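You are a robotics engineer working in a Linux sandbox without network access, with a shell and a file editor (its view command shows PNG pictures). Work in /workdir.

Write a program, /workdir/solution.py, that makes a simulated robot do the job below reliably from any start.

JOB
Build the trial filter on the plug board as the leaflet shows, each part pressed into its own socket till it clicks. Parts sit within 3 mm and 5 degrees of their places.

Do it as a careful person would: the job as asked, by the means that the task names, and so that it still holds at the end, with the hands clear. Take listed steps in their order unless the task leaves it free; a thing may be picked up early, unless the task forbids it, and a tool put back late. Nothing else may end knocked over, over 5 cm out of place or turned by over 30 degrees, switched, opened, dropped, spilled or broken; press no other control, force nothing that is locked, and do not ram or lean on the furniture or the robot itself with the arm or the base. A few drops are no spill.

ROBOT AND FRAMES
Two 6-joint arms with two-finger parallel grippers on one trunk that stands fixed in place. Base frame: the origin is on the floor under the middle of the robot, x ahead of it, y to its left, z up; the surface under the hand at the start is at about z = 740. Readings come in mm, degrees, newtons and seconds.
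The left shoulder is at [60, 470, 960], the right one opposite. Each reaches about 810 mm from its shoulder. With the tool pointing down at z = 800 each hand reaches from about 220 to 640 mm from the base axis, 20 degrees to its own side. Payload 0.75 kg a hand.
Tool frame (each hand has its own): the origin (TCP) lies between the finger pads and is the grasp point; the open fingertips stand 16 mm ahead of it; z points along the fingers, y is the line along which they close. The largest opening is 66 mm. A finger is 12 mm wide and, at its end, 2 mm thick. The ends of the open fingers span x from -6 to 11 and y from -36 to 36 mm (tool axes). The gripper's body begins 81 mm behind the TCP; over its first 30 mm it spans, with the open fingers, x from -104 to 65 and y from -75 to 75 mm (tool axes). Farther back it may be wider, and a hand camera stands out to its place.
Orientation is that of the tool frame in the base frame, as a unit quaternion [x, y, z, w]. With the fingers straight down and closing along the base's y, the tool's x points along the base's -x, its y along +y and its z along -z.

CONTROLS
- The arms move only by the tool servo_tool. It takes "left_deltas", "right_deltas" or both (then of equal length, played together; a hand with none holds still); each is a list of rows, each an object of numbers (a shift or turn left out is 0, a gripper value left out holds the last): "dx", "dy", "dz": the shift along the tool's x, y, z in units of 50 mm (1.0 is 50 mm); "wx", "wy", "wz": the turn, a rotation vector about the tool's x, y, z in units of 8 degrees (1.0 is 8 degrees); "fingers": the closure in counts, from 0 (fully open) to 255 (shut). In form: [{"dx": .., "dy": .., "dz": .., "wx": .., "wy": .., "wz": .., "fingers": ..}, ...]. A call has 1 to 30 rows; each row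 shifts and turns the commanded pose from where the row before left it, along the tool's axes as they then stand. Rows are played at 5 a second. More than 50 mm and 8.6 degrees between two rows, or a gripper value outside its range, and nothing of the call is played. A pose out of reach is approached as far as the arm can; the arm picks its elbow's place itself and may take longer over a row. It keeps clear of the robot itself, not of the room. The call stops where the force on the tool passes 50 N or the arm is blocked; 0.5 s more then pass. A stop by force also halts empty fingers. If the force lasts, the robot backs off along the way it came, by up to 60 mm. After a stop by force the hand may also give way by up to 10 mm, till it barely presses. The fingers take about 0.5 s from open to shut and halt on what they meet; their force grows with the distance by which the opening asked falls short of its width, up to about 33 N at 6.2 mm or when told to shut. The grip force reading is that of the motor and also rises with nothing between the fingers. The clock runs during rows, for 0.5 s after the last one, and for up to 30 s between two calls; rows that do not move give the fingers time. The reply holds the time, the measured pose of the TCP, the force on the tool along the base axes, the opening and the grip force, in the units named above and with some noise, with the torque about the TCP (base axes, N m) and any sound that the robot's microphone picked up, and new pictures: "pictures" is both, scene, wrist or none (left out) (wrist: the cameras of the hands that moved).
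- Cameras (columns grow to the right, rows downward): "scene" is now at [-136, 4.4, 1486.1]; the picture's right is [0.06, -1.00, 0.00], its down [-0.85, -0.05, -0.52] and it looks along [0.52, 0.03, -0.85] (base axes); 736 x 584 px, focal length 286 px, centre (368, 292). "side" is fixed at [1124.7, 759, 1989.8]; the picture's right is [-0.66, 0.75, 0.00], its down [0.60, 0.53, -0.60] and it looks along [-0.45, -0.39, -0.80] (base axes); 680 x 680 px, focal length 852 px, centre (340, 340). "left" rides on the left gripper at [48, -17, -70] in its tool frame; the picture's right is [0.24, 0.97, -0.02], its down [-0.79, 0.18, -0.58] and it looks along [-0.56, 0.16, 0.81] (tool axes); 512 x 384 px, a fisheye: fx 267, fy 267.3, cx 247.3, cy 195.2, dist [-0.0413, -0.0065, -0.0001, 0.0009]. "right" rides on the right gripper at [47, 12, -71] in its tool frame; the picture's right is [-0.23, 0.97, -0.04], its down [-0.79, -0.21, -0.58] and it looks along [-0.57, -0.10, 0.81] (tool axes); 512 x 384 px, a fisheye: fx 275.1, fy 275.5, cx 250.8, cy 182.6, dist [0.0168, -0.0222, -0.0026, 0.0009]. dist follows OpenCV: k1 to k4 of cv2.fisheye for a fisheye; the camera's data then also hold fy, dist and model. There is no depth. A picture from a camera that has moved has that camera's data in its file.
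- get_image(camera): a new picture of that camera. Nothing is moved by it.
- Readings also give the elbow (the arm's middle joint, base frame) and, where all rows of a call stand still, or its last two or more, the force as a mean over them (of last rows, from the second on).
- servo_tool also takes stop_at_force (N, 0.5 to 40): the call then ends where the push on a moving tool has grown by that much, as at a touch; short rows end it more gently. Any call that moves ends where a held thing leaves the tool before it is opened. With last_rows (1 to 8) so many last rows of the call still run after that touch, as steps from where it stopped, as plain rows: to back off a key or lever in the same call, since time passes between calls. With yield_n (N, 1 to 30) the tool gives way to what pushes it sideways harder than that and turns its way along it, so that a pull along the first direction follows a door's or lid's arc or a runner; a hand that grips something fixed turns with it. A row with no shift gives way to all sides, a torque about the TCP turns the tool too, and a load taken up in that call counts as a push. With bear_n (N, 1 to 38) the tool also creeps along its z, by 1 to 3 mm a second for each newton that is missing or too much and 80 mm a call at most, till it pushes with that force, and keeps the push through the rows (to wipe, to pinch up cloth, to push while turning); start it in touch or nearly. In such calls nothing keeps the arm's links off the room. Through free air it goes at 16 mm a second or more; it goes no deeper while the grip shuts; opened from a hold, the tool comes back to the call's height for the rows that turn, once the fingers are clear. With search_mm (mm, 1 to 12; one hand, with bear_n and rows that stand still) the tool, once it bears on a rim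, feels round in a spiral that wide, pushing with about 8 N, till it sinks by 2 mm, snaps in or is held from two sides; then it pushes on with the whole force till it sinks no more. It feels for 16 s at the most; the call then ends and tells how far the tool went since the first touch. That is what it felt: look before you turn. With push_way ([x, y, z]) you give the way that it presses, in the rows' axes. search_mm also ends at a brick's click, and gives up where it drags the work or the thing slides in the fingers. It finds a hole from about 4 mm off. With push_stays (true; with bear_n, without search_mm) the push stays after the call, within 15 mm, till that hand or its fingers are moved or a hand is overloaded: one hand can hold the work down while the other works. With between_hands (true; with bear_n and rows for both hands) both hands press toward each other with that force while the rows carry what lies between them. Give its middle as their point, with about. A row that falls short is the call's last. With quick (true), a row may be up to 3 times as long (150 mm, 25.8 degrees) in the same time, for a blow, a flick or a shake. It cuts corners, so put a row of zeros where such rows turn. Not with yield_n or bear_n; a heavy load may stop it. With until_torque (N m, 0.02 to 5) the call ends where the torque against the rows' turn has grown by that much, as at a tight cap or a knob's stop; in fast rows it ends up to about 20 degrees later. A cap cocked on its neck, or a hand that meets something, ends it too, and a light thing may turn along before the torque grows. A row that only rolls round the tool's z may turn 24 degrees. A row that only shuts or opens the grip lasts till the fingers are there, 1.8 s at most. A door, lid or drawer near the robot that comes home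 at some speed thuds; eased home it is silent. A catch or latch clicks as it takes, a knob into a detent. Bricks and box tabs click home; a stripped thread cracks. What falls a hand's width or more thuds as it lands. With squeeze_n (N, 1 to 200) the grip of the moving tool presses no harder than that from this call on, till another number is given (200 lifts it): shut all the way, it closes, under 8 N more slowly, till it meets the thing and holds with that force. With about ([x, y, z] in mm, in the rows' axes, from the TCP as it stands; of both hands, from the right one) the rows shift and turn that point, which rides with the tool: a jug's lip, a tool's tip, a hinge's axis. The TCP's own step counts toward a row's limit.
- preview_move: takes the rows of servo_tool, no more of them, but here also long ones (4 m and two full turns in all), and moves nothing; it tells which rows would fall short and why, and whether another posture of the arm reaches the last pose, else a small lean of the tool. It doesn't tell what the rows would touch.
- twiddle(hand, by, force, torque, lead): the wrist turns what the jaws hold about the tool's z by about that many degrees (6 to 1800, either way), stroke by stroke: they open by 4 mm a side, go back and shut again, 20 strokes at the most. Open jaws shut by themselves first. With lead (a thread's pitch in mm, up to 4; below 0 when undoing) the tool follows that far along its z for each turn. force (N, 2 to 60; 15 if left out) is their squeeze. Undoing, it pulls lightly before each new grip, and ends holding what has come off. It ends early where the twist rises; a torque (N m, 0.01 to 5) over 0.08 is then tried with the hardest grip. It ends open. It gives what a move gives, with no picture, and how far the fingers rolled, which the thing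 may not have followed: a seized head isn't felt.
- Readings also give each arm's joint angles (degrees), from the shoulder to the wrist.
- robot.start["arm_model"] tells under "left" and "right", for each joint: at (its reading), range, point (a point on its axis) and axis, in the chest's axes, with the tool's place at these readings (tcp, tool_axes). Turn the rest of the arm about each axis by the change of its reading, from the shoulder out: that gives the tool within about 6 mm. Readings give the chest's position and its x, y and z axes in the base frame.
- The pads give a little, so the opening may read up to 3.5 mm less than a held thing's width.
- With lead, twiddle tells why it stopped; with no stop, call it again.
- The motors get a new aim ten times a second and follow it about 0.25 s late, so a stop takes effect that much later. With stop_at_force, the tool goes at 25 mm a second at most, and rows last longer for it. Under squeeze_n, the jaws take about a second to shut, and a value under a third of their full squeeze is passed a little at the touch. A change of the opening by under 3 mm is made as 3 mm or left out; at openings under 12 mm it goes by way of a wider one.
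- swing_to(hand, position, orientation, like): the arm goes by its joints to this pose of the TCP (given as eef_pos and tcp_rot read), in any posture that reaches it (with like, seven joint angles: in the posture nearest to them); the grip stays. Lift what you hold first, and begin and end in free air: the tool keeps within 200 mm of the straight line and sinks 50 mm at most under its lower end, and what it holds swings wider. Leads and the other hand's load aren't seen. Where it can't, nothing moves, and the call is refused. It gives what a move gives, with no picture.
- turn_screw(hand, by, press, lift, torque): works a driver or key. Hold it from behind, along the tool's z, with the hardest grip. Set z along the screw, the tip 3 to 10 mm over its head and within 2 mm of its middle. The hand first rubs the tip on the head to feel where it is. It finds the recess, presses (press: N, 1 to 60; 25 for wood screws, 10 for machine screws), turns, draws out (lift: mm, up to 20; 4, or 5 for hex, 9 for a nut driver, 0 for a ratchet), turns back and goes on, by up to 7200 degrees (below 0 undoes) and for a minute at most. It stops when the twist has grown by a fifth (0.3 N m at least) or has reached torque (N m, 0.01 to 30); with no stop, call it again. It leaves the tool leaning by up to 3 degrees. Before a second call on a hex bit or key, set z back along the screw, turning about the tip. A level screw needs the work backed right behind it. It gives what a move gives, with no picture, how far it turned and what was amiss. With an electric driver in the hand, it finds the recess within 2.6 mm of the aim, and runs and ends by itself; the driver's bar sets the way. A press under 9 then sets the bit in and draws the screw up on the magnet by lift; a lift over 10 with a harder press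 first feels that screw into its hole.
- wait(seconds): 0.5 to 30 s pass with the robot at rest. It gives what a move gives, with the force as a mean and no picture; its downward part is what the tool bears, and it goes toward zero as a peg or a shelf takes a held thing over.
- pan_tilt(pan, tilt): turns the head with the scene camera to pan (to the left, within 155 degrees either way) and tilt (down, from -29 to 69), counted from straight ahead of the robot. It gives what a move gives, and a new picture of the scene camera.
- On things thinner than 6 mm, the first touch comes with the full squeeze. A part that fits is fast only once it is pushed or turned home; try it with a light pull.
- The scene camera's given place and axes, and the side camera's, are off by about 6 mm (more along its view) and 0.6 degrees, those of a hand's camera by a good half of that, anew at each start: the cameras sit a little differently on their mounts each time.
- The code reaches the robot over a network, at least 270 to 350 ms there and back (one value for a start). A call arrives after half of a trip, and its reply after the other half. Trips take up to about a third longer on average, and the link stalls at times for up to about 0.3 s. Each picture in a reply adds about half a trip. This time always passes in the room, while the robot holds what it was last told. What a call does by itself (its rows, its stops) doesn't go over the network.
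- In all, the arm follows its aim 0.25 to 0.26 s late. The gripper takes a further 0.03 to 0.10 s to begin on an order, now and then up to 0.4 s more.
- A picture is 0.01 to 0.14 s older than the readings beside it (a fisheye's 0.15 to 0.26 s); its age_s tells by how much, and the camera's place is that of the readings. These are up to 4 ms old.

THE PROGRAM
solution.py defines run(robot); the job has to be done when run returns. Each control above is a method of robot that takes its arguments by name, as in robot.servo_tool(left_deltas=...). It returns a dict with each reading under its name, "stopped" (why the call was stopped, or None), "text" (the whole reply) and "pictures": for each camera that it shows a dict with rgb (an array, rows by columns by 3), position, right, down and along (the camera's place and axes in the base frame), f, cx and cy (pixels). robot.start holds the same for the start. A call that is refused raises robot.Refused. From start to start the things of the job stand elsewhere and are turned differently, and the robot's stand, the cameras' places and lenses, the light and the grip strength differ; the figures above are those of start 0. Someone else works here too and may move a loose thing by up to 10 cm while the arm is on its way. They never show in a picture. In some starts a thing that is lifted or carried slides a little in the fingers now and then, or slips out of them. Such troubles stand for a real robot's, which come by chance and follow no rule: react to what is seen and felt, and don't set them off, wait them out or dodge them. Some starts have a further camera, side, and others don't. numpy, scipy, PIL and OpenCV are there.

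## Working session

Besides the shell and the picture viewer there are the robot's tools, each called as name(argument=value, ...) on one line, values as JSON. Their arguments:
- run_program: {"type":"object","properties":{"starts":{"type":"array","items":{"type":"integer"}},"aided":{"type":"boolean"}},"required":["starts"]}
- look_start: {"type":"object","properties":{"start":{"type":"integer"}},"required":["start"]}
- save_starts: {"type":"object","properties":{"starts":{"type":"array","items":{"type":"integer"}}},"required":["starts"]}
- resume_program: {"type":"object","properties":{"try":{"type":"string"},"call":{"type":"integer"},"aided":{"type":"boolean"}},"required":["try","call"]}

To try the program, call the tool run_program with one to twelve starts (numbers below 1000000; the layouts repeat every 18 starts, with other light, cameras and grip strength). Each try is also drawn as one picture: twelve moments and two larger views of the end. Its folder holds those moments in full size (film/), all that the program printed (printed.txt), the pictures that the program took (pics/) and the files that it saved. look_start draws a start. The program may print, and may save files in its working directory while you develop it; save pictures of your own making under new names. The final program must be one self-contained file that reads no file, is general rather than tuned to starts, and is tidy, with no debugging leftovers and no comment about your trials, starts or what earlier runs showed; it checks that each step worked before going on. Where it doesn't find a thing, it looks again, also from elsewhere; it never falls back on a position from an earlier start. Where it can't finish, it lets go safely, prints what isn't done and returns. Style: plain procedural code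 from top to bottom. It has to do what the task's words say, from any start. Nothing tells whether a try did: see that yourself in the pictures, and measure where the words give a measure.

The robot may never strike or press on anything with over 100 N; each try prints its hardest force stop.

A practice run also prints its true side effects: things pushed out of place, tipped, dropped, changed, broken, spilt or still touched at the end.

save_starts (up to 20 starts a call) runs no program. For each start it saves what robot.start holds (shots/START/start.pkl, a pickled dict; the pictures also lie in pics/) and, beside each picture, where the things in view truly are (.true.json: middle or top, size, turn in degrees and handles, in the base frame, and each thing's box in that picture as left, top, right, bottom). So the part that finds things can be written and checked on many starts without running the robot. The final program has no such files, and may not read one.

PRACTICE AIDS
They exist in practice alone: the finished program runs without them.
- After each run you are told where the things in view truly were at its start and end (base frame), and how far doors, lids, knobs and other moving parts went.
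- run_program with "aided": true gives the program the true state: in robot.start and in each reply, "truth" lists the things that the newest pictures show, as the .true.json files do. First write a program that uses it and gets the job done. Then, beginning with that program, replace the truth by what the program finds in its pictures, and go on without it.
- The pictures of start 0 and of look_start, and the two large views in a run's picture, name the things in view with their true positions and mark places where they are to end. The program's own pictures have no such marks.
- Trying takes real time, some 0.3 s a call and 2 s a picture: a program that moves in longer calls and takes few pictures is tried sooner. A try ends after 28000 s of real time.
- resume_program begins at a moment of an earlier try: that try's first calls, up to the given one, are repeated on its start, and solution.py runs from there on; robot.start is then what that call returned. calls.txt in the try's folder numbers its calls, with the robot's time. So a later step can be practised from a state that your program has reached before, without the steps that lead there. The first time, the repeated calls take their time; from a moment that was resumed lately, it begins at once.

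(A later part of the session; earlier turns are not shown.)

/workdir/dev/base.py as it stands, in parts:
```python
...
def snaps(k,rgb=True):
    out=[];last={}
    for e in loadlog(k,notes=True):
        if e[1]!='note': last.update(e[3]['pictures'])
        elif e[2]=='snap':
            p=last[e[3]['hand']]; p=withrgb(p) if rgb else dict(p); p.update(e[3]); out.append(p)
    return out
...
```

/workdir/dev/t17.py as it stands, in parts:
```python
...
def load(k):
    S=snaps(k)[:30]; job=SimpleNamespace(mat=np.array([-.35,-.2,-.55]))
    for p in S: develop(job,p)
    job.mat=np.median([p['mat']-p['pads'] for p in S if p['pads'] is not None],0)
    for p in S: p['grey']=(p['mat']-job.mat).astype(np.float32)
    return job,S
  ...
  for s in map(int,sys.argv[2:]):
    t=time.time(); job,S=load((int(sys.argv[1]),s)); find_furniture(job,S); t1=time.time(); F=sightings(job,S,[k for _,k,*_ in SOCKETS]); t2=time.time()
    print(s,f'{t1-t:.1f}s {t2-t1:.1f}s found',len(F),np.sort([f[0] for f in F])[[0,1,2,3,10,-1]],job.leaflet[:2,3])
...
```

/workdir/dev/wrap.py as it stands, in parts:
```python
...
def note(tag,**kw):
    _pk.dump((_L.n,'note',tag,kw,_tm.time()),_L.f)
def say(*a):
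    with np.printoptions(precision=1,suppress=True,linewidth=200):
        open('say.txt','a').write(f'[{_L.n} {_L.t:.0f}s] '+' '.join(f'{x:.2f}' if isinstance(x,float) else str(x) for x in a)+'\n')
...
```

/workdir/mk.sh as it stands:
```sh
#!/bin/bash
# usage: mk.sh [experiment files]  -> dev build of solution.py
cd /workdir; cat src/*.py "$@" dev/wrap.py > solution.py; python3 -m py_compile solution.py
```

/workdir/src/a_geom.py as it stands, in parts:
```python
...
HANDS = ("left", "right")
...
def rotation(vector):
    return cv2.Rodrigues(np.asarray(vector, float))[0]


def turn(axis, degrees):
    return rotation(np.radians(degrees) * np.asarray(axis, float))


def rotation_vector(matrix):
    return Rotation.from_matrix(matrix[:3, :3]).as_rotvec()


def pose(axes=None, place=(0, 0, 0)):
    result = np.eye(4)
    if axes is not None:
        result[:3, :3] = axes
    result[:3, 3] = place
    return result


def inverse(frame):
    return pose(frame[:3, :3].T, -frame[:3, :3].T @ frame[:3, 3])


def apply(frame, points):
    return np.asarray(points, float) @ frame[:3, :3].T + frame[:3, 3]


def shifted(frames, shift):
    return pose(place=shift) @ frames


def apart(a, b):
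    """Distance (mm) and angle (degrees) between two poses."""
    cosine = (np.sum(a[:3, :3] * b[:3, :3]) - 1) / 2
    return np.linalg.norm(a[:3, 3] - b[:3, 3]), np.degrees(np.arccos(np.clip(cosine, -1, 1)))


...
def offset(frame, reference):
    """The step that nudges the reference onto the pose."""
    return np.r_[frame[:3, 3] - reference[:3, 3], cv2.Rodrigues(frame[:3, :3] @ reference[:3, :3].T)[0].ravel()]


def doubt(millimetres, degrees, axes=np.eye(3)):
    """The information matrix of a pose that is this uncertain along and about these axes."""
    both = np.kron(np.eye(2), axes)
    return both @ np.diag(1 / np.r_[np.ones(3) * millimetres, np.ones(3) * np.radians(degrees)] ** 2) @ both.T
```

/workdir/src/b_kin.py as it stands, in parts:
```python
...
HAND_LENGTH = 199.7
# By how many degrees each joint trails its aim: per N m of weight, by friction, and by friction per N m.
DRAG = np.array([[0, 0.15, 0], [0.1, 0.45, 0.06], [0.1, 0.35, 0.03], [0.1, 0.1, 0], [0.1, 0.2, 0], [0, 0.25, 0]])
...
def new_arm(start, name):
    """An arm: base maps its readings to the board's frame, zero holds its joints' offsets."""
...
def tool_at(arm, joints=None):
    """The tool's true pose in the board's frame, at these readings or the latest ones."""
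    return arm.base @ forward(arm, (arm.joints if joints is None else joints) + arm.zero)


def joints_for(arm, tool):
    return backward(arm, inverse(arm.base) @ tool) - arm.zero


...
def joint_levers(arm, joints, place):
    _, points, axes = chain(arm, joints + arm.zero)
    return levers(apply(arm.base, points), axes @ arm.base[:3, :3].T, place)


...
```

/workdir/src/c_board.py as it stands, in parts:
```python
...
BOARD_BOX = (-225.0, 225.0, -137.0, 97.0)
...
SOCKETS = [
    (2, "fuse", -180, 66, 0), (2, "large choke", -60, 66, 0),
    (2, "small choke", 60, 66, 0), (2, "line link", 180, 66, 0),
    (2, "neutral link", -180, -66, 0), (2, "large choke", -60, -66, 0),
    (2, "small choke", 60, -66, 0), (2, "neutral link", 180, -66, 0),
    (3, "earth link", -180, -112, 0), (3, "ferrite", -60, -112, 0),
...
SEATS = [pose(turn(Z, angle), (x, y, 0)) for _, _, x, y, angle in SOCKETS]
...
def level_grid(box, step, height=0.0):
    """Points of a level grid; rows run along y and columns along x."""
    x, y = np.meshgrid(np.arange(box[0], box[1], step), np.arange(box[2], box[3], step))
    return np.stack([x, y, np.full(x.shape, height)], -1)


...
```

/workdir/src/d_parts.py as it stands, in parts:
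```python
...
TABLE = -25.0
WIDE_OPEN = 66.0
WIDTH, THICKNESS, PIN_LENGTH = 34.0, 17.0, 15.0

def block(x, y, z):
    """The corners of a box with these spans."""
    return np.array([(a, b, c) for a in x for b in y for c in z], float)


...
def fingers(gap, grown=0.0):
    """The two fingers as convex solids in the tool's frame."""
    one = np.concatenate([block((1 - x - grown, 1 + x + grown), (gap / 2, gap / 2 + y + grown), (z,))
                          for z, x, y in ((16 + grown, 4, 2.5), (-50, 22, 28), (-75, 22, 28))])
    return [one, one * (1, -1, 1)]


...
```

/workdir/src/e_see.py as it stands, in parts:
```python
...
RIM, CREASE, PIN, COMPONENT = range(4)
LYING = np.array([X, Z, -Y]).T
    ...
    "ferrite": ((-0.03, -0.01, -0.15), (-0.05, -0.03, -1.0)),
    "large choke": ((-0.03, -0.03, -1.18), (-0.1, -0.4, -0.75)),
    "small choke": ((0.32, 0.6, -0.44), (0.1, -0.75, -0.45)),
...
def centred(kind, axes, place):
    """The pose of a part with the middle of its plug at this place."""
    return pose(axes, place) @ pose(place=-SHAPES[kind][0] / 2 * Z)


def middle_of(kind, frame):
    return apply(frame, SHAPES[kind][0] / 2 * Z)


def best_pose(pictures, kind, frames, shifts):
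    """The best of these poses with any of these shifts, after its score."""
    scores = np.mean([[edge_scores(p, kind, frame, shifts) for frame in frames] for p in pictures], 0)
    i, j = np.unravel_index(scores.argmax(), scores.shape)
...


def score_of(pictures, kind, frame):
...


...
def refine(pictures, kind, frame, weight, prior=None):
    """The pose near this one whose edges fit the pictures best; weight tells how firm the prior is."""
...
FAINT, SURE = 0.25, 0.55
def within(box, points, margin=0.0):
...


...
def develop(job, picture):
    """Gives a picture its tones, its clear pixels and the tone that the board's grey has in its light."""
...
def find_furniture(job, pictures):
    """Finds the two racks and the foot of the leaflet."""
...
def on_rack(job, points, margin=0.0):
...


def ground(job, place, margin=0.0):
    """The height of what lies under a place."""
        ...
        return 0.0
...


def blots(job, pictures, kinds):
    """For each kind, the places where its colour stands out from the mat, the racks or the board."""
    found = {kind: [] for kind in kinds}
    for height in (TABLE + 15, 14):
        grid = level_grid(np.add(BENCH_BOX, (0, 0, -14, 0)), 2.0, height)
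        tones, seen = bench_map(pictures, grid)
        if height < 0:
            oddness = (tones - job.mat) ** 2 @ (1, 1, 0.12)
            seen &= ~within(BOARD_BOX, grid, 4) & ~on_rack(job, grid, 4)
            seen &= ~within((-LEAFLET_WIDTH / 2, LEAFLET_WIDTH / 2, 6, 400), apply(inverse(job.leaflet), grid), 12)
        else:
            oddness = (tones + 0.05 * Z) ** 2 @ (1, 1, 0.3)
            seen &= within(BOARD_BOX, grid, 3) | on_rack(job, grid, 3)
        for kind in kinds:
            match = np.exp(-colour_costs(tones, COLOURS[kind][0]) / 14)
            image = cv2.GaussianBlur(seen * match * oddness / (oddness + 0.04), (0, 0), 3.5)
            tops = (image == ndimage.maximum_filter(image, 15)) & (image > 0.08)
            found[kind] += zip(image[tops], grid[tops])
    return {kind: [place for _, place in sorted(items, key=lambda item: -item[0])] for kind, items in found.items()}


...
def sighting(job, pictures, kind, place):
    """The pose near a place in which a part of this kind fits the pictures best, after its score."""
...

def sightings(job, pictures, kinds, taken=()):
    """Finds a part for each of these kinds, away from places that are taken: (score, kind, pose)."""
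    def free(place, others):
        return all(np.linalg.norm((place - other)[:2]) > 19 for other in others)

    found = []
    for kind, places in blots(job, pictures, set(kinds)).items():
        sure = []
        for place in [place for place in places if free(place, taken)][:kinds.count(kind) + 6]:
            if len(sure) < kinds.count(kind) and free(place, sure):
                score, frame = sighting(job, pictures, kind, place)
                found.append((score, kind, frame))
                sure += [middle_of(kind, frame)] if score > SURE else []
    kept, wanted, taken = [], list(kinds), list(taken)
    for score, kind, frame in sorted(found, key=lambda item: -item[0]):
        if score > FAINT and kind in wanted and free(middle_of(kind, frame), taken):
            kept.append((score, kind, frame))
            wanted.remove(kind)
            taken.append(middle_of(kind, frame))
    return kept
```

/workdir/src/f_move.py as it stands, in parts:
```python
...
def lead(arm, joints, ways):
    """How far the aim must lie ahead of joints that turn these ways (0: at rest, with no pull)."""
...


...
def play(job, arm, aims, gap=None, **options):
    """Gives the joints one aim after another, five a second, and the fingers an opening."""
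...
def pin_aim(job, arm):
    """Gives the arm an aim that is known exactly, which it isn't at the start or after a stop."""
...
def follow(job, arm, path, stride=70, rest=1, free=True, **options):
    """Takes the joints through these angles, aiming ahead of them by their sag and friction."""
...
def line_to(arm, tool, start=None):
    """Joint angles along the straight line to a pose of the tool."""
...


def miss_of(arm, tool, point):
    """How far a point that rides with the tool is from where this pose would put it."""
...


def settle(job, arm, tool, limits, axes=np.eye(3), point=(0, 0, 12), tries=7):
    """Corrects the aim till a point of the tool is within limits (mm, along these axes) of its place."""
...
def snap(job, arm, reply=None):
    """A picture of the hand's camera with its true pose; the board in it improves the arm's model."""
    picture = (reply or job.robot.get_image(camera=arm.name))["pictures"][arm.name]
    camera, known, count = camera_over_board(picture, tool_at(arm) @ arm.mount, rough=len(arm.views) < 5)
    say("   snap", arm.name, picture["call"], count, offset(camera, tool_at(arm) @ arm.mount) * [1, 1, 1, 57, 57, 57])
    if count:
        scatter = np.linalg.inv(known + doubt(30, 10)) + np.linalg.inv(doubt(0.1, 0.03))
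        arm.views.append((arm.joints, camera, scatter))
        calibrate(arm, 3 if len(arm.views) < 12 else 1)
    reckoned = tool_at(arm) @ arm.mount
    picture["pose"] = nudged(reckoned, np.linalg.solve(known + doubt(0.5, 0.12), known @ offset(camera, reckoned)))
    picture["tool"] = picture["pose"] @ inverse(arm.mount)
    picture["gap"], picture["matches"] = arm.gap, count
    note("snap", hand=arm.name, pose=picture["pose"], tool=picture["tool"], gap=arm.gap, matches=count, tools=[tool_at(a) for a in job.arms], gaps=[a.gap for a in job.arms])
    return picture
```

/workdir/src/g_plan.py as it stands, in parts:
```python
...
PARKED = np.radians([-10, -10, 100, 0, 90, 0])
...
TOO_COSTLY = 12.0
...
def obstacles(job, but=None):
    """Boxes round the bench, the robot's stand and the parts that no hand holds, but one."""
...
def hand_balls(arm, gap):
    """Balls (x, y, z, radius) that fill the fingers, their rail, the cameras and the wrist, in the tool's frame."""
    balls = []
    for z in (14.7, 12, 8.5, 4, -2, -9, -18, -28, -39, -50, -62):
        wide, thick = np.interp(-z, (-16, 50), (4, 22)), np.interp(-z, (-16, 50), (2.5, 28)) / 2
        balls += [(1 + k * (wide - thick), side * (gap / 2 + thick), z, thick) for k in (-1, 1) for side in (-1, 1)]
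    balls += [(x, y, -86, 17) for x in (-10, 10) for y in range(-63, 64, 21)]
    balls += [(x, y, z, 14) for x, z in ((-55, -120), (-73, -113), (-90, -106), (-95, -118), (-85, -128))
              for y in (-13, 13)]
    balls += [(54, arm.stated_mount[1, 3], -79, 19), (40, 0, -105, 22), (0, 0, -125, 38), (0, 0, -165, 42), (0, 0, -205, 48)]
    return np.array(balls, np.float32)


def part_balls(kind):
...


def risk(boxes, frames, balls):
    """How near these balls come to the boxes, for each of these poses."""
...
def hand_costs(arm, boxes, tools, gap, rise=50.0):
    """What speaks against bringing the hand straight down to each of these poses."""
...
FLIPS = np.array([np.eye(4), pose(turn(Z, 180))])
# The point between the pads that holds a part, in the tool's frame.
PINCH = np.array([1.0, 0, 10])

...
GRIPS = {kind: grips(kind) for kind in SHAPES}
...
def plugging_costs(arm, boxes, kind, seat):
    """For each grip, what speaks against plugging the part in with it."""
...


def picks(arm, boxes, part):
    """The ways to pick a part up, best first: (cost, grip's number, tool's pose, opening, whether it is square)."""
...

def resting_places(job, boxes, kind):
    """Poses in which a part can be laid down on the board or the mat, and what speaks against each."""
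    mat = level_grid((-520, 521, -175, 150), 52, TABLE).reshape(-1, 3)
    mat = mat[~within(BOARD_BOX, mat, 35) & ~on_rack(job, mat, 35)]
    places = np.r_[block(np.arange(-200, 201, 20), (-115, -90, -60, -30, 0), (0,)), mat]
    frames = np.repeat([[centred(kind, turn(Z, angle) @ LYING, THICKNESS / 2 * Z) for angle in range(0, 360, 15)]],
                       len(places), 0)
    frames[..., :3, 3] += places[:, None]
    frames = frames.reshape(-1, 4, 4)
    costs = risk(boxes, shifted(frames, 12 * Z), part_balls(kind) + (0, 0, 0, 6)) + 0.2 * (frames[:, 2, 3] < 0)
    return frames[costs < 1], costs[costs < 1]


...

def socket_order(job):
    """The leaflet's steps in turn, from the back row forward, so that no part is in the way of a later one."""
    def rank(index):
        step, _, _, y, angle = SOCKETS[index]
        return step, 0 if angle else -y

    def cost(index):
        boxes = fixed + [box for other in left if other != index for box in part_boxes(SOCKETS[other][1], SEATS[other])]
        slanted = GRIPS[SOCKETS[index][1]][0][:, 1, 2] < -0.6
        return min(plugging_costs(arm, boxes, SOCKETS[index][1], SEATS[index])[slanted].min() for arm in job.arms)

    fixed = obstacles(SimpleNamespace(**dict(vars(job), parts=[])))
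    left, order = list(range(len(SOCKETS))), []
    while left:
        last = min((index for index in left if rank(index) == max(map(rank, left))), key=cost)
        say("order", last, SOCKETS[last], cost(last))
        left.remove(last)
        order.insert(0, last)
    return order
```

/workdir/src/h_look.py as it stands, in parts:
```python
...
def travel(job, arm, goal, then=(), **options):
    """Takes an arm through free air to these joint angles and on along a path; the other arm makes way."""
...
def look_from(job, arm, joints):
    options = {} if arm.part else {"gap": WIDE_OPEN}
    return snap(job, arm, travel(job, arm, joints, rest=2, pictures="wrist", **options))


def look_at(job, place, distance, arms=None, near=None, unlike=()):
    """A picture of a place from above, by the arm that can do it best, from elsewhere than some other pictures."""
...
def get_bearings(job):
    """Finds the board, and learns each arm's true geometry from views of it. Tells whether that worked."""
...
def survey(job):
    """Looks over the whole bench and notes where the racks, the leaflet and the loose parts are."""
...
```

```bash
cd /workdir && grep 'probe\|tip\|strain' runs/014_start0/say.txt; grep -h '!!\|zero' runs/014*/say.txt | cut -c1-220; grep 'calib' runs/014_start3/say.txt | head -8; grep -h ' look' runs/014_start3/say.txt | awk '{printf "%s ", $(NF-1)}'
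```

```text
[39 120s] strain 0 [ 19.9  46.3  68.8  -2.5  63.8 109.9]
[42 127s] probe 0 edge in tool frame [-0.   1.3 12.4] [ 1.4  8.4 -2.6]
[45 133s] probe 0 edge in tool frame [0.  3.  8.8] [ 2.7  8.3 -2.7]
[48 138s] probe 0 edge in tool frame [-0.   5.4  3.4] [ 1.7 12.4 -3.8]
[51 144s] probe 0 edge in tool frame [-0.   7.1 -0.6] [ 2.3 14.  -3.4]
[54 150s] probe 0 edge in tool frame [-0.   9.3 -5.5] [ 4.9 15.6 -5.8]
[58 158s] tip 14.50 [-2.6 -5.8 15.4]
[59 160s] strain 90 [  19.9   46.3   68.8   -2.5   63.8 -160.1]
[62 170s] probe 90 edge in tool frame [-2.8 -0.1 12.7] [ 3.6 14.1 -5.3]
[65 176s] probe 90 edge in tool frame [-3.4 -0.   9.8] [ 2.3 10.4 -4. ]
[68 182s] probe 90 edge in tool frame [-6.2 -0.   4.3] [ 4.4 15.2 -6.6]
[71 188s] probe 90 edge in tool frame [-7.4 -0.  -1. ] [ 2.6 13.  -5.2]
[74 193s] probe 90 edge in tool frame [-8.8 -0.  -4.3] [ 4.3 13.9 -5. ]
[78 202s] tip 14.82 [-3.4 -6.  11.8]
[79 204s] strain -90 [19.9 46.3 68.8 -2.5 63.8 19.9]
[82 213s] probe -90 edge in tool frame [ 9.1  0.1 13.7] [ 6.5 22.5 -9.8]
[85 219s] probe -90 edge in tool frame [ 9.2  0.1 10.4] [  6.7  23.1 -10.8]
[88 224s] probe -90 edge in tool frame [10.9  0.2  4.5] [ 4.7 23.1 -9.3]
[91 230s] probe -90 edge in tool frame [11.4  0.1 -0.6] [ 5.4 21.6 -9.1]
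[94 235s] probe -90 edge in tool frame [12.3  0.  -5.2] [ 4.1 18.2 -6.6]
[98 244s] tip 14.70 [-2.6 -7.8 11.9]
[13 37s] zero [-0.   0.2  0.1  2.3  1.1 -0.5] [ 48.  -12.6 -63.8] [ 9.5  7.8 10.5  1.2  0.8  1.6  0.1  1.6  1.1  0.6  0.3  4.1  5.2  3.8  7.3  1.   0.4  3.9]
[22 67s] zero [-0.   0.1 -0.5  2.5 -1.5  1.4] [ 44.9   9.9 -68.1] [10.5 13.1 12.3  1.4  1.6  1.6  0.1  2.   1.   0.6  0.3  4.1  6.4  4.   6.1  1.2  0.6  3.9]
[13 36s] zero [ 0.   0.1  0.1  0.2 -1.4 -0.9] [ 48.6 -19.  -72.7] [11.6  9.5 10.3  1.6  1.1  1.6  0.1  1.9  1.2  0.6  0.3  4.1  5.5  4.3  5.2  1.2  0.6  3.9]
[22 70s] zero [-0.  -0.2  0.1  3.9  0.5  2.1] [ 59.1  11.5 -76.2] [10.5 10.3 10.8  1.6  1.6  1.4  0.1  2.1  1.4  0.6  0.3  4.   5.1  5.1  4.4  1.1  0.8  3.9]
[13 37s] zero [ 0.  -0.1 -0.7  1.9 -1.5 -0.2] [ 50.8 -14.8 -74.4] [11.8  8.1  9.8  1.8  0.9  1.6  0.1  2.   1.1  0.6  0.3  4.   5.6  4.4  5.1  1.2  0.6  3.9]
[22 70s] zero [-0.   0.   0.   2.   1.4 -1.7] [ 53.2  15.8 -70.8] [ 9.3 10.1 11.6  1.5  1.5  1.3  0.1  2.1  1.1  0.6  0.3  4.   5.5  4.6  5.4  0.9  0.6  3.9]
[13 37s] zero [ 0.   0.1 -0.1 -3.4 -0.5 -2.9] [ 45.7 -13.5 -65. ] [9.4 7.9 9.7 1.4 1.2 1.4 0.1 1.8 1.  0.5 0.3 4.  5.4 4.1 4.9 1.1 0.7 3.9]
[22 70s] zero [ 0.  -0.  -0.3 -1.2 -0.6  3. ] [ 53.4  11.5 -66.5] [11.8  9.2  8.7  1.6  1.4  1.5  0.1  1.9  1.   0.6  0.3  4.   5.3  4.5  4.2  1.2  0.7  3.9]
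[5 8s] calibrate [21.1 19.9 83.7 46.3 85.4 60.8] 0.16
[6 12s] calibrate [ 27.6   8.  106.7  52.4  45.5  84.4] -1.11
[7 15s] calibrate [ 24.6   6.9 123.5  90.9  31.6  59.7] -1.04
[8 18s] calibrate [ 34.5   9.8 130.9 136.4  24.2  10.5] -0.97
[9 21s] calibrate [ 38.4  15.7  95.7  16.   37.7 136.8] -0.81
[10 25s] calibrate [ 18.1  26.  108.8  73.4  61.5  37.3] -0.86
[11 29s] calibrate [ 54.6  29.8  80.9 -46.6  82.7 -83.7] -0.89
[12 34s] calibrate [ 52.5  19.2 107.6 -63.1  43.6 -93.4] -1.11
0.12 0.17 0.21 0.06 0.09 0.18 0.03 0.12 0.11 0.39 0.08 0.12 0.25 0.12 0.03 0.15 
```

```bash
cd /workdir && python3 - <<'E'
s=open('src/g_plan.py').read()
s=s.replace('''        wide, thick = np.interp(-z, (-16, 50), (4, 22)), np.interp(-z, (-16, 50), (2.5, 28)) / 2
        balls += [(1 + k * (wide - thick), side * (gap / 2 + thick), z, thick) for k in (-1, 1) for side in (-1, 1)]
''','''        low, high, thick = (np.interp(z, FINGER[:, 0], column) for column in FINGER.T[1:])
        balls += [(x, side * (gap + thick) / 2, z, thick / 2) for x in (low + thick / 2, high - thick / 2) for side in (-1, 1)]
''').replace('PINCH = np.array([1.0, 0, 10])','PINCH = np.array([2.5, 0, 10])')
open('src/g_plan.py','w').write(s)
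s=open('src/d_parts.py').read()
a=s.index('    one = np.concatenate([block((1 - x'); b=s.index('    return [one, one')
s=s[:a]+'''    one = np.concatenate([block((low - grown, high + grown), (gap / 2, gap / 2 + thick + grown), (z + grown,))
                          for z, low, high, thick in FINGER])
'''+s[b:]
s=s.replace('WIDTH, THICKNESS, PIN','''# A finger's sections in the tool's frame: z, the span in x, and the thickness.
FINGER = np.array([(-75, -21, 23, 28), (-50, -21, 23, 28), (-5, -9, 12.5, 9.8), (16, -2.5, 8.5, 1.6)])
WIDTH, THICKNESS, PIN''',1)
open('src/d_parts.py','w').write(s)

s=open('src/e_see.py').read()
s=s.replace('''            image = cv2.GaussianBlur(seen * match * oddness / (oddness + 0.04), (0, 0), 3.5)
''','''            image = cv2.GaussianBlur(seen * match * oddness / (oddness + 0.04), (0, 0), 3.5)
            image -= np.maximum(*(ndimage.grey_opening(image, size) for size in ((1, 45), (45, 1))))
''')
s=s.replace('"large choke": ((-0.03, -0.03, -1.18), (-0.1, -0.4, -0.75))','"large choke": ((-0.03, -0.03, -1.18), (-0.2, -0.37, -0.83))')
a=s.index('def sightings(')
s=s[:a]+'''def sightings(job, pictures, kinds, taken=()):
    """Finds a part for each of these kinds, away from places that are taken: (score, pose) or (0, None)."""
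    def near(place, others):
        return [i for i, other in enumerate(others) if np.linalg.norm((place - other)[:2]) < 19]

    spots, found = [], {}
    for kind, places in blots(job, pictures, set(kinds)).items():
        sure = []
        for place in [place for place in places if not near(place, taken)][:kinds.count(kind) + 6]:
            if len(sure) < kinds.count(kind) and not near(place, sure):
                score, frame = sighting(job, pictures, kind, place)
                if score > FAINT and not near(middle_of(kind, frame), taken):
                    place = middle_of(kind, frame)
                    sure += [place] * int(score > SURE + 0.1)
                    spots += [] if near(place, spots) else [place]
                    key = kind, near(place, spots)[0]
                    found[key] = max(found.get(key, (0, None)), (score, frame), key=first_of)
    table = [[found.get((kind, spot), (0, None)) for spot in range(len(spots) + len(kinds))] for kind in kinds]
    rows, columns = linear_sum_assignment([[-score ** 2 for score, _ in row] for row in table])
    return [table[row][column] for row, column in zip(rows, columns)]
'''
open('src/e_see.py','w').write(s)
s=open('dev/t17.py').read()
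s=s.replace("S=snaps(k)[:30]","S=snaps(k)[:30 if k[0]==10 else 32]").replace("F=sightings(job,S,[k for _,k,*_ in SOCKETS])","K=[k for _,k,*_ in SOCKETS]; F=[(sc,k,P) for k,(sc,P) in zip(K,sightings(job,S,K)) if sc]")
open('dev/t17.py','w').write(s)
s=open('dev/gt.py').read()
s=s.replace("S=snaps(k)[:30]","S=snaps(k)[:30 if k[0]==10 else 32]")
open('dev/gt.py','w').write(s)
E
python3 dev/gt.py 14 3 6 7 && python3 dev/t17.py 14 0 3 6 7
```

```text
(14, 3) (np.float32(0.95029587), np.float64(0.7000000000000024), array([-5., -5.])) 16
(14, 6) (np.float32(0.97473484), np.float64(0.10000000000000187), array([-1., -3.])) 16
(14, 7) (np.float32(0.93104786), np.float64(0.3500000000000023), array([-3. ,  9.5])) 16
0 2.2s 17.9s found 20 [0.44 0.51 0.51 0.59 0.67 0.85] [ 37.13 176.02]
3 2.1s 14.9s found 20 [0.46 0.51 0.58 0.58 0.66 0.81] [  1.09 215.31]
6 2.1s 11.3s found 19 [0.5  0.53 0.54 0.61 0.7  0.83] [ 31.2  212.55]
   off film capacitor [633.85  60.33   0.7 ] [-162.28 -196.68] 90
7 2.0s 17.5s found 19 [0.48 0.5  0.57 0.58 0.67 0.75] [ 77.82 206.1 ]
   off large choke [635.09  33.56   0.48] [ 200.56 -187.44] 90
   off neutral link [ 29.05 176.34   0.59] [471.03 -57.82] 90
```

View /workdir/m.png

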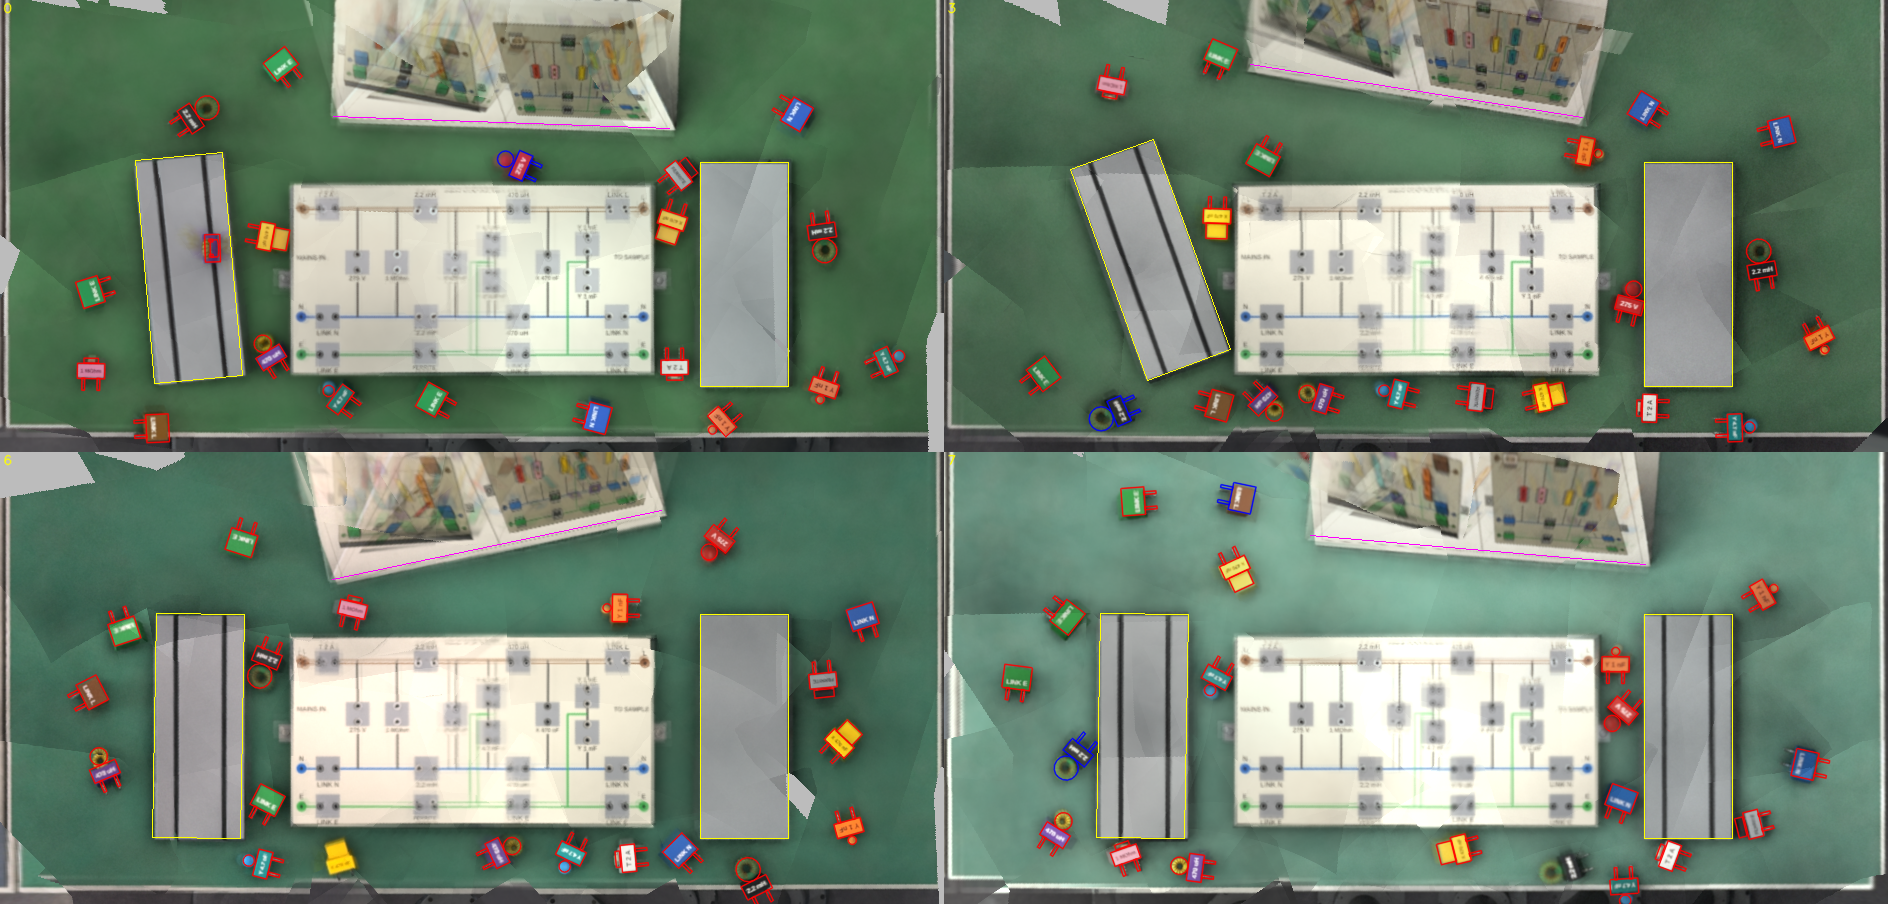

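```bash
cd /workdir && python3 - <<'E'
s=open('src/g_plan.py').read()
a=s.index('def resting_places('); b=s.index('def socket_order')
s=s[:a]+'''def resting_places(job, boxes, kind, seat):
    """Poses to lay a part down in, best first, and what speaks against going on from each to its socket."""
    mat = level_grid((-520, 521, -175, 150), 52, TABLE).reshape(-1, 3)
    mat = mat[~within(BOARD_BOX, mat, 35) & ~on_rack(job, mat, 35)]
    places = np.r_[block(np.arange(-200, 201, 20), (-112, -90, -60, -30, 0), (0,)), mat]
    rests = np.repeat([[centred(kind, turn(Z, angle) @ LYING, THICKNESS / 2 * Z) for angle in range(0, 360, 15)]],
                      len(places), 0)
    rests[..., :3, 3] += places[:, None]
    rests = rests.reshape(-1, 4, 4)
    costs = risk(boxes, shifted(rests, 12 * Z), part_balls(kind) + (0, 0, 0, 6)) + 0.2 * (rests[:, 2, 3] < 0)
    rests, costs = rests[costs < 1], costs[costs < 1]

    frames, widths, _ = GRIPS[kind]
    plugging = [plugging_costs(arm, boxes, kind, seat) + TOO_COSTLY * ((frames[:, 1, 2] > -0.5) | (widths != WIDTH))
                for arm in job.arms]
    onward = 3 + np.min(plugging) + np.linalg.norm(rests[:, :2, 3] - (0, -110), axis=1) / 300
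    for arm, values in zip(job.arms, plugging):
        for k in [k for k in np.argsort(values)[:8] if values[k] < TOO_COSTLY]:
            onward = np.minimum(onward, values[k] + hand_costs(arm, boxes, rests @ frames[k], WIDTH + 16))
    order = np.argsort(costs + onward)
    return rests[order], (costs + onward)[order]


def best_rest(arm, boxes, rests, values, grip, width, limit):
    """The cost and the pose of the best resting place that this grip reaches, if it is below a limit."""
    best = (limit, None)
    for first in range(0, len(rests), 300):
        if values[first] > best[0] - 0.05:
            break
        ends = (rests[first:first + 300, None] @ FLIPS).reshape(-1, 4, 4)
        costs = hand_costs(arm, boxes, ends @ grip, width + 12) + np.repeat(values[first:first + 300], 2)
        best = min(best, (costs.min(), ends[costs.argmin()]), key=first_of)
    return best


def plan_move(job, part, seat):
    """The best next move with a part: into its socket, or to a rest where it can be gripped for that."""
    boxes, (frames, widths, _) = obstacles(job, but=part), GRIPS[part.kind]
    level = np.abs(part.frame[2, :3]).max() > np.cos(np.radians(5))
    moves = []
    for arm in job.arms:
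        plugging = plugging_costs(arm, boxes, part.kind, seat)
        for cost, k, tool, opening, square in picks(arm, boxes, part):
            cost += sum(1.0 for failed in part.failures if np.all(np.array(apart(failed, tool)) < (12, 15)))
            moves.append(SimpleNamespace(arm=arm, grip=k, tool=tool, width=widths[k], opening=opening, rest=None,
                                         picking=cost, cost=cost + plugging[k] + (0 if square and level else 3)))
    best = min(moves, key=lambda move: move.cost, default=None)
    if best is None or best.cost < 0.7:
        return best
    rests, values = resting_places(job, boxes, part.kind, seat)
    tried = set()
    for move in sorted(moves, key=lambda move: move.picking):
        sort = (move.arm.name, move.grip // 8, move.grip % 2)
        if sort not in tried:
            tried.add(sort)
            cost, rest = best_rest(move.arm, boxes, rests, values + move.picking + 0.5, frames[move.grip], move.width,
                                   min(best.cost, TOO_COSTLY))
            if rest is not None:
                best = SimpleNamespace(**dict(vars(move), cost=cost, rest=rest))
    return best if best.cost < TOO_COSTLY else None


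'''+s[b:]
open('src/g_plan.py','w').write(s)
s=open('src/h_look.py').read()
s=s.replace('''    return snap(job, arm, travel(job, arm, joints, rest=2, pictures="wrist", **options))
''','''    return snap(job, arm, travel(job, arm, joints, rest=2, pictures="wrist", **options))
''')
s+='''    job.mat = np.median([p["mat"] - p["pads"] for p in job.pictures if p["pads"] is not None], 0)
    for picture in job.pictures:
        develop(job, picture)
    find_furniture(job, job.pictures)
    loose = [part for part in job.parts if not part.seated]
    taken = [middle_of(part.kind, part.frame) for part in job.parts if part.seated]
    for part, (score, frame) in zip(loose, sightings(job, job.pictures, [part.kind for part in loose], taken)):
        part.frame = frame
        say("survey", part.kind, score, frame is not None and frame[:3, 3])
    note("arms", arms=[{k: v for k, v in vars(a).items() if k != "lens"} for a in job.arms])


def locate(job, part, move):
    """Looks closely at a part before a move and brings its pose up to date. Tells whether it is still there."""
    place = middle_of(part.kind, part.frame)
    picture = look_at(job, place, 165, [move.arm], joints_for(move.arm, shifted(move.tool, 55 * Z)))
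    if not picture:
        return True
    frame = refine([picture], part.kind, part.frame, doubt((3, 3, 0.5), (2, 2, 8)))
    score, frame = max((score_of([picture], part.kind, frame) + 0.02, frame),
                       sighting(job, [picture], part.kind, place), key=first_of)
    say("locate", part.kind, score, offset(frame, part.frame) * [1, 1, 1, 57, 57, 57], frame[2])
    note("fit", what="locate", kind=part.kind, frame=frame, score=score)
    if score > 0.4:
        part.frame = frame
    return score > 0.4


def search(job, part):
    """Looks for a part round the place where it was, from several sides."""
    place, pictures = middle_of(part.kind, part.frame), []
    taken = [middle_of(other.kind, other.frame) for other in job.parts if other is not part and other.frame is not None]
    for _ in range(3):
        pictures += filter(None, [look_at(job, place, 260, unlike=pictures)])
        score, part.frame = sightings(job, pictures, [part.kind], taken)[0]
        say("search", part.kind, score, part.frame is not None and part.frame[:3, 3])
        if score > SURE:
            break
'''
open('src/h_look.py','w').write(s)
s=open('src/f_move.py').read()
s=s.replace('''    picture["gap"], picture["matches"] = arm.gap, count
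''','''    picture["gap"], picture["matches"] = arm.gap, count
    develop(job, picture)
''').replace('gaps=[a.gap for a in job.arms])','gaps=[a.gap for a in job.arms], jobmat=job.mat)')
open('src/f_move.py','w').write(s)
E
cat > src/i_hands.py <<'E'


# ---------------------------------------------------------------- picking up, laying down and plugging in

def rise(job, arm, height=55, **options):
    return follow(job, arm, line_to(arm, shifted(tool_at(arm), height * Z)), stride=30, rest=0, free=False, **options)


def set_fingers(job, arm, gap):
    return play(job, arm, [arm.aim], gap=gap)


def let_go(job, arm, frame, play_room=10):
    """Opens the hand, which leaves its part at this pose, and lifts it clear."""
    part, arm.part = arm.part, None
    part.frame = frame
    set_fingers(job, arm, arm.gap + play_room)
    rise(job, arm)


def still_holds(job, arm):
    """Whether the part is still between the fingers; if not, it is taken to lie below them."""
    if arm.part and (arm.gap < arm.width - 5 or arm.dropped):
        place = tool_at(arm)[:3, 3]
        say("DROPPED", place)
        arm.part.frame = centred(arm.part.kind, LYING, (*place[:2], ground(job, place) + THICKNESS / 2))
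        arm.part = None
    return arm.part is not None


def pick(job, part, move):
    """Grips a part and lifts it. Tells whether it is in the hand."""
    arm, tool = move.arm, move.tool
    over, near = shifted(tool, 55 * Z), shifted(tool, 26 * Z)
    travel(job, arm, joints_for(arm, over), line_to(arm, near, over), gap=move.opening)
    if not arm.adrift:
        settle(job, arm, near, (1.5, min(2, 0.2 * (move.opening - move.width)), 2), tool[:3, :3])
    if not arm.adrift:
        follow(job, arm, line_to(arm, tool), stride=10, free=False)
    say("reached", miss_of(arm, tool, PINCH), arm.force)
    if not arm.adrift and 2 < miss_of(arm, tool, PINCH)[2] < 6:
        settle(job, arm, tool, (2, 2, 1.5), tries=2)
    if not arm.adrift and miss_of(arm, tool, PINCH)[2] < 6:
        set_fingers(job, arm, 0)
        say("shut", arm.gap, move.width, miss_of(arm, tool, PINCH))
        if -4 < arm.gap - move.width < 2.5:
            grip, seen = GRIPS[part.kind][0][move.grip], inverse(part.frame) @ tool_at(arm)
            error = inverse(grip @ pose(place=PINCH)) @ seen @ pose(place=PINCH)
            kept = pose(rotation(rotation_vector(error) * Y), PINCH + error[:3, 3] * (1, 0, 1)) @ pose(place=-PINCH)
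            arm.part, arm.hold, arm.width, arm.dropped = part, inverse(grip @ kept), arm.gap, False
            rise(job, arm, 60)
            return still_holds(job, arm)
        set_fingers(job, arm, max(move.opening, arm.gap + 4))
    say("PICK FAILED")
    part.failures.append(tool)
    rise(job, arm)
    return False


def lay_down(job, arm, rest):
    tool = rest @ inverse(arm.hold)
    over = shifted(tool, 50 * Z)
    travel(job, arm, joints_for(arm, over), line_to(arm, shifted(tool, 12 * Z), over))
    if still_holds(job, arm):
        follow(job, arm, line_to(arm, shifted(tool, -2 * Z)), stride=8, free=False)
        say("laid", miss_of(arm, tool, PINCH))
        let_go(job, arm, rest)


def see_held(job, arm, picture):
    """Finds how the part sits between the fingers, where it may have slid."""
    kind, tool = arm.part.kind, picture["tool"]
    expected = tool @ arm.hold
    swung = [tool @ pose(turn(Y, angle), PINCH) @ pose(place=-PINCH) @ arm.hold for angle in range(-24, 25, 6)]
    slides = block(np.arange(-12, 13.0), (0,), np.arange(-12, 13.0)) @ tool[:3, :3].T
    firm = doubt((1.5, 0.5, 1.5), (0.7, 2, 0.7), tool[:3, :3])
    frames = [refine([picture], kind, frame, firm) for frame in (expected, best_pose([picture], kind, swung, slides)[1])]
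    scores = [score_of([picture], kind, frame) for frame in frames]
    frame = frames[int(scores[1] > scores[0] + 0.1)]
    say("held", np.array(scores) * 100, [offset(inverse(tool) @ f, arm.hold) * [1, 1, 1, 57, 57, 57] for f in frames])
    note("fit", what="held", kind=kind, frame=frame, score=max(scores), expected=expected)
    arm.hold = inverse(tool_at(arm)) @ frame


def bear(job, arm, tool, forces, rows=1):
    """Aims so that the hand, at this pose, pushes with one force after another."""
    joints = joints_for(arm, tool)
    lever = joint_levers(arm, joints, apply(tool, PINCH))[:3]
    aims = [arm.aim] + [joints + lead(arm, joints, np.zeros(6)) + force @ lever / STIFFNESS for force in forces]
    arm.ways = np.zeros(6)
    reply = play(job, arm, [aim for a, b in zip(aims, aims[1:]) for aim in np.linspace(a, b, rows + 1)[1:]] + aims[-1:])
    say("   bear", forces[-1], "miss", miss_of(arm, tool, PINCH), np.degrees(offset(tool_at(arm), tool)[3:]), "F", arm.force, arm.moment / 1000)
    note("bear", hand=arm.name, aim=arm.aim, joints=arm.joints, force=arm.force, moment=arm.moment, levers=joint_levers(arm, arm.joints, tool_at(arm)[:3, 3]), lead=lead(arm, joints, np.zeros(6)))
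    return reply


def find_holes(job, arm, tool, tips):
    """Lowers the pins onto the board and feels round till they sink. Tells whether they did."""
    low = shifted(tool, 9 * Z)
    follow(job, arm, line_to(arm, low), stride=4, free=False)
    say("down", miss_of(arm, tool, tips), arm.force)
    for radius in (1, 2, 3, 4):
        if miss_of(arm, tool, tips)[2] < 12 or arm.adrift:
            break
        circle = [joints_for(arm, shifted(low, radius * turn(Z, angle) @ X)) for angle in range(0, 400, 30)]
        follow(job, arm, circle, stride=1.2, free=False)
        say("circle", radius, miss_of(arm, tool, tips), arm.force)
    return miss_of(arm, tool, tips)[2] < 12


def press_home(job, arm, tool):
    """Pushes ever harder, rocking a little, till the part clicks."""
    side = 0.5 * miss_of(arm, tool, PINCH) * (1, 1, 0)
    for force in (8, 14, 20, 26, 32, 38):
        aim = shifted(tool, side + max(miss_of(arm, tool, PINCH)[2] - 2, 0) * Z)
        reply = bear(job, arm, aim, [-force * Z], rows=2)
        say("press", force, miss_of(arm, tool, PINCH))
        if "click" in reply["text"] or arm.adrift:
            break
        reply = bear(job, arm, aim, [4 * turn(Z, angle) @ X - force * Z for angle in range(0, 361, 45)] + [-force * Z])
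        say("rock", force, miss_of(arm, tool, PINCH))
        if "click" in reply["text"] or arm.adrift:
            break
    snap(job, arm)
    bear(job, arm, shifted(tool, miss_of(arm, tool, PINCH)), [0 * Z], rows=4)
    return "click" in reply["text"]


def plug_in(job, arm, seat):
    """Takes the held part to its socket and presses it in; where that fails, lays it down again."""
    part, boxes = arm.part, obstacles(job)
    seats = seat @ FLIPS
    seat = seats[hand_costs(arm, boxes, seats @ inverse(arm.hold), arm.gap + 4).argmin()]
    tool = seat @ inverse(arm.hold)
    over = shifted(tool, 70 * Z)
    reply = travel(job, arm, joints_for(arm, over), line_to(arm, shifted(tool, 22 * Z), over), rest=2, pictures="wrist")
    for _ in range(3):
        if not still_holds(job, arm):
            return
        see_held(job, arm, snap(job, arm, reply))
        tool, tips = seat @ inverse(arm.hold), apply(arm.hold, -PIN_LENGTH * Z)
        if hand_costs(arm, boxes, tool[None], arm.gap)[0] > TOO_COSTLY:
            break
        if arm.adrift:
            pin_aim(job, arm)
        settle(job, arm, shifted(tool, 19 * Z), (0.7, 0.7, 2.5), point=tips)
        say("hover", miss_of(arm, tool, tips), arm.force)
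        if find_holes(job, arm, tool, tips):
            snap(job, arm)
            part.seated = press_home(job, arm, tool)
            say("SEATED" if part.seated else "NO CLICK")
            part.seated = True
            let_go(job, arm, seat, 7)
            snap(job, arm)
            return
        snap(job, arm)
        reply = follow(job, arm, line_to(arm, shifted(tool, 24 * Z)), stride=10, rest=2, free=False, pictures="wrist")
    rise(job, arm)
    rest = best_rest(arm, boxes, *resting_places(job, boxes, part.kind, seat), inverse(arm.hold), arm.gap, np.inf)[1]
    lay_down(job, arm, rest)
E
cat > src/j_job.py <<'E'


# ---------------------------------------------------------------- the job

def fill_socket(job, index):
    kind, seat = SOCKETS[index][1], SEATS[index]
    say("=====", index, kind)
    for _ in range(8):
        plans = [(plan_move(job, part, seat), part) for part in job.parts
                 if part.kind == kind and not part.seated and part.frame is not None]
        move, part = min([plan for plan in plans if plan[0]], key=lambda plan: plan[0].cost, default=(None, None))
        if not move:
            return False
        if not locate(job, part, move):
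            search(job, part)
            continue
        move = plan_move(job, part, seat)
        say("plan", move and (move.arm.name, int(move.grip), float(move.opening), round(float(move.picking), 2), round(float(move.cost), 2), move.rest is not None and move.rest[:3, 3]))
        if not move or not pick(job, part, move):
            continue
        if move.rest is not None:
            lay_down(job, move.arm, move.rest)
            continue
        plug_in(job, move.arm, seat)
        if part.seated:
            return True
    return False


def run(robot):
    parts = [SimpleNamespace(kind=kind, frame=None, seated=False, failures=[]) for _, kind, *_ in SOCKETS]
    job = SimpleNamespace(robot=robot, arms=[new_arm(robot.start, name) for name in HANDS], parts=parts, racks=[],
                          leaflet=pose(place=(0, 100, TABLE)), pictures=[], mat=np.array([-0.35, -0.2, -0.55]))
    get_bearings(job)
    survey(job)
    for index in socket_order(job)[:5]:
        say("RESULT", index, fill_socket(job, index))
    for arm in job.arms:
        travel(job, arm, PARKED)
E
sed -i 's/^# By how many degrees each joint trails/STIFFNESS = 1000 * np.array([190, 240, 410, 63, 140, 16])  # N mm per radian\n&/' src/b_kin.py; ./mk.sh
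```

```text
(no output)
```

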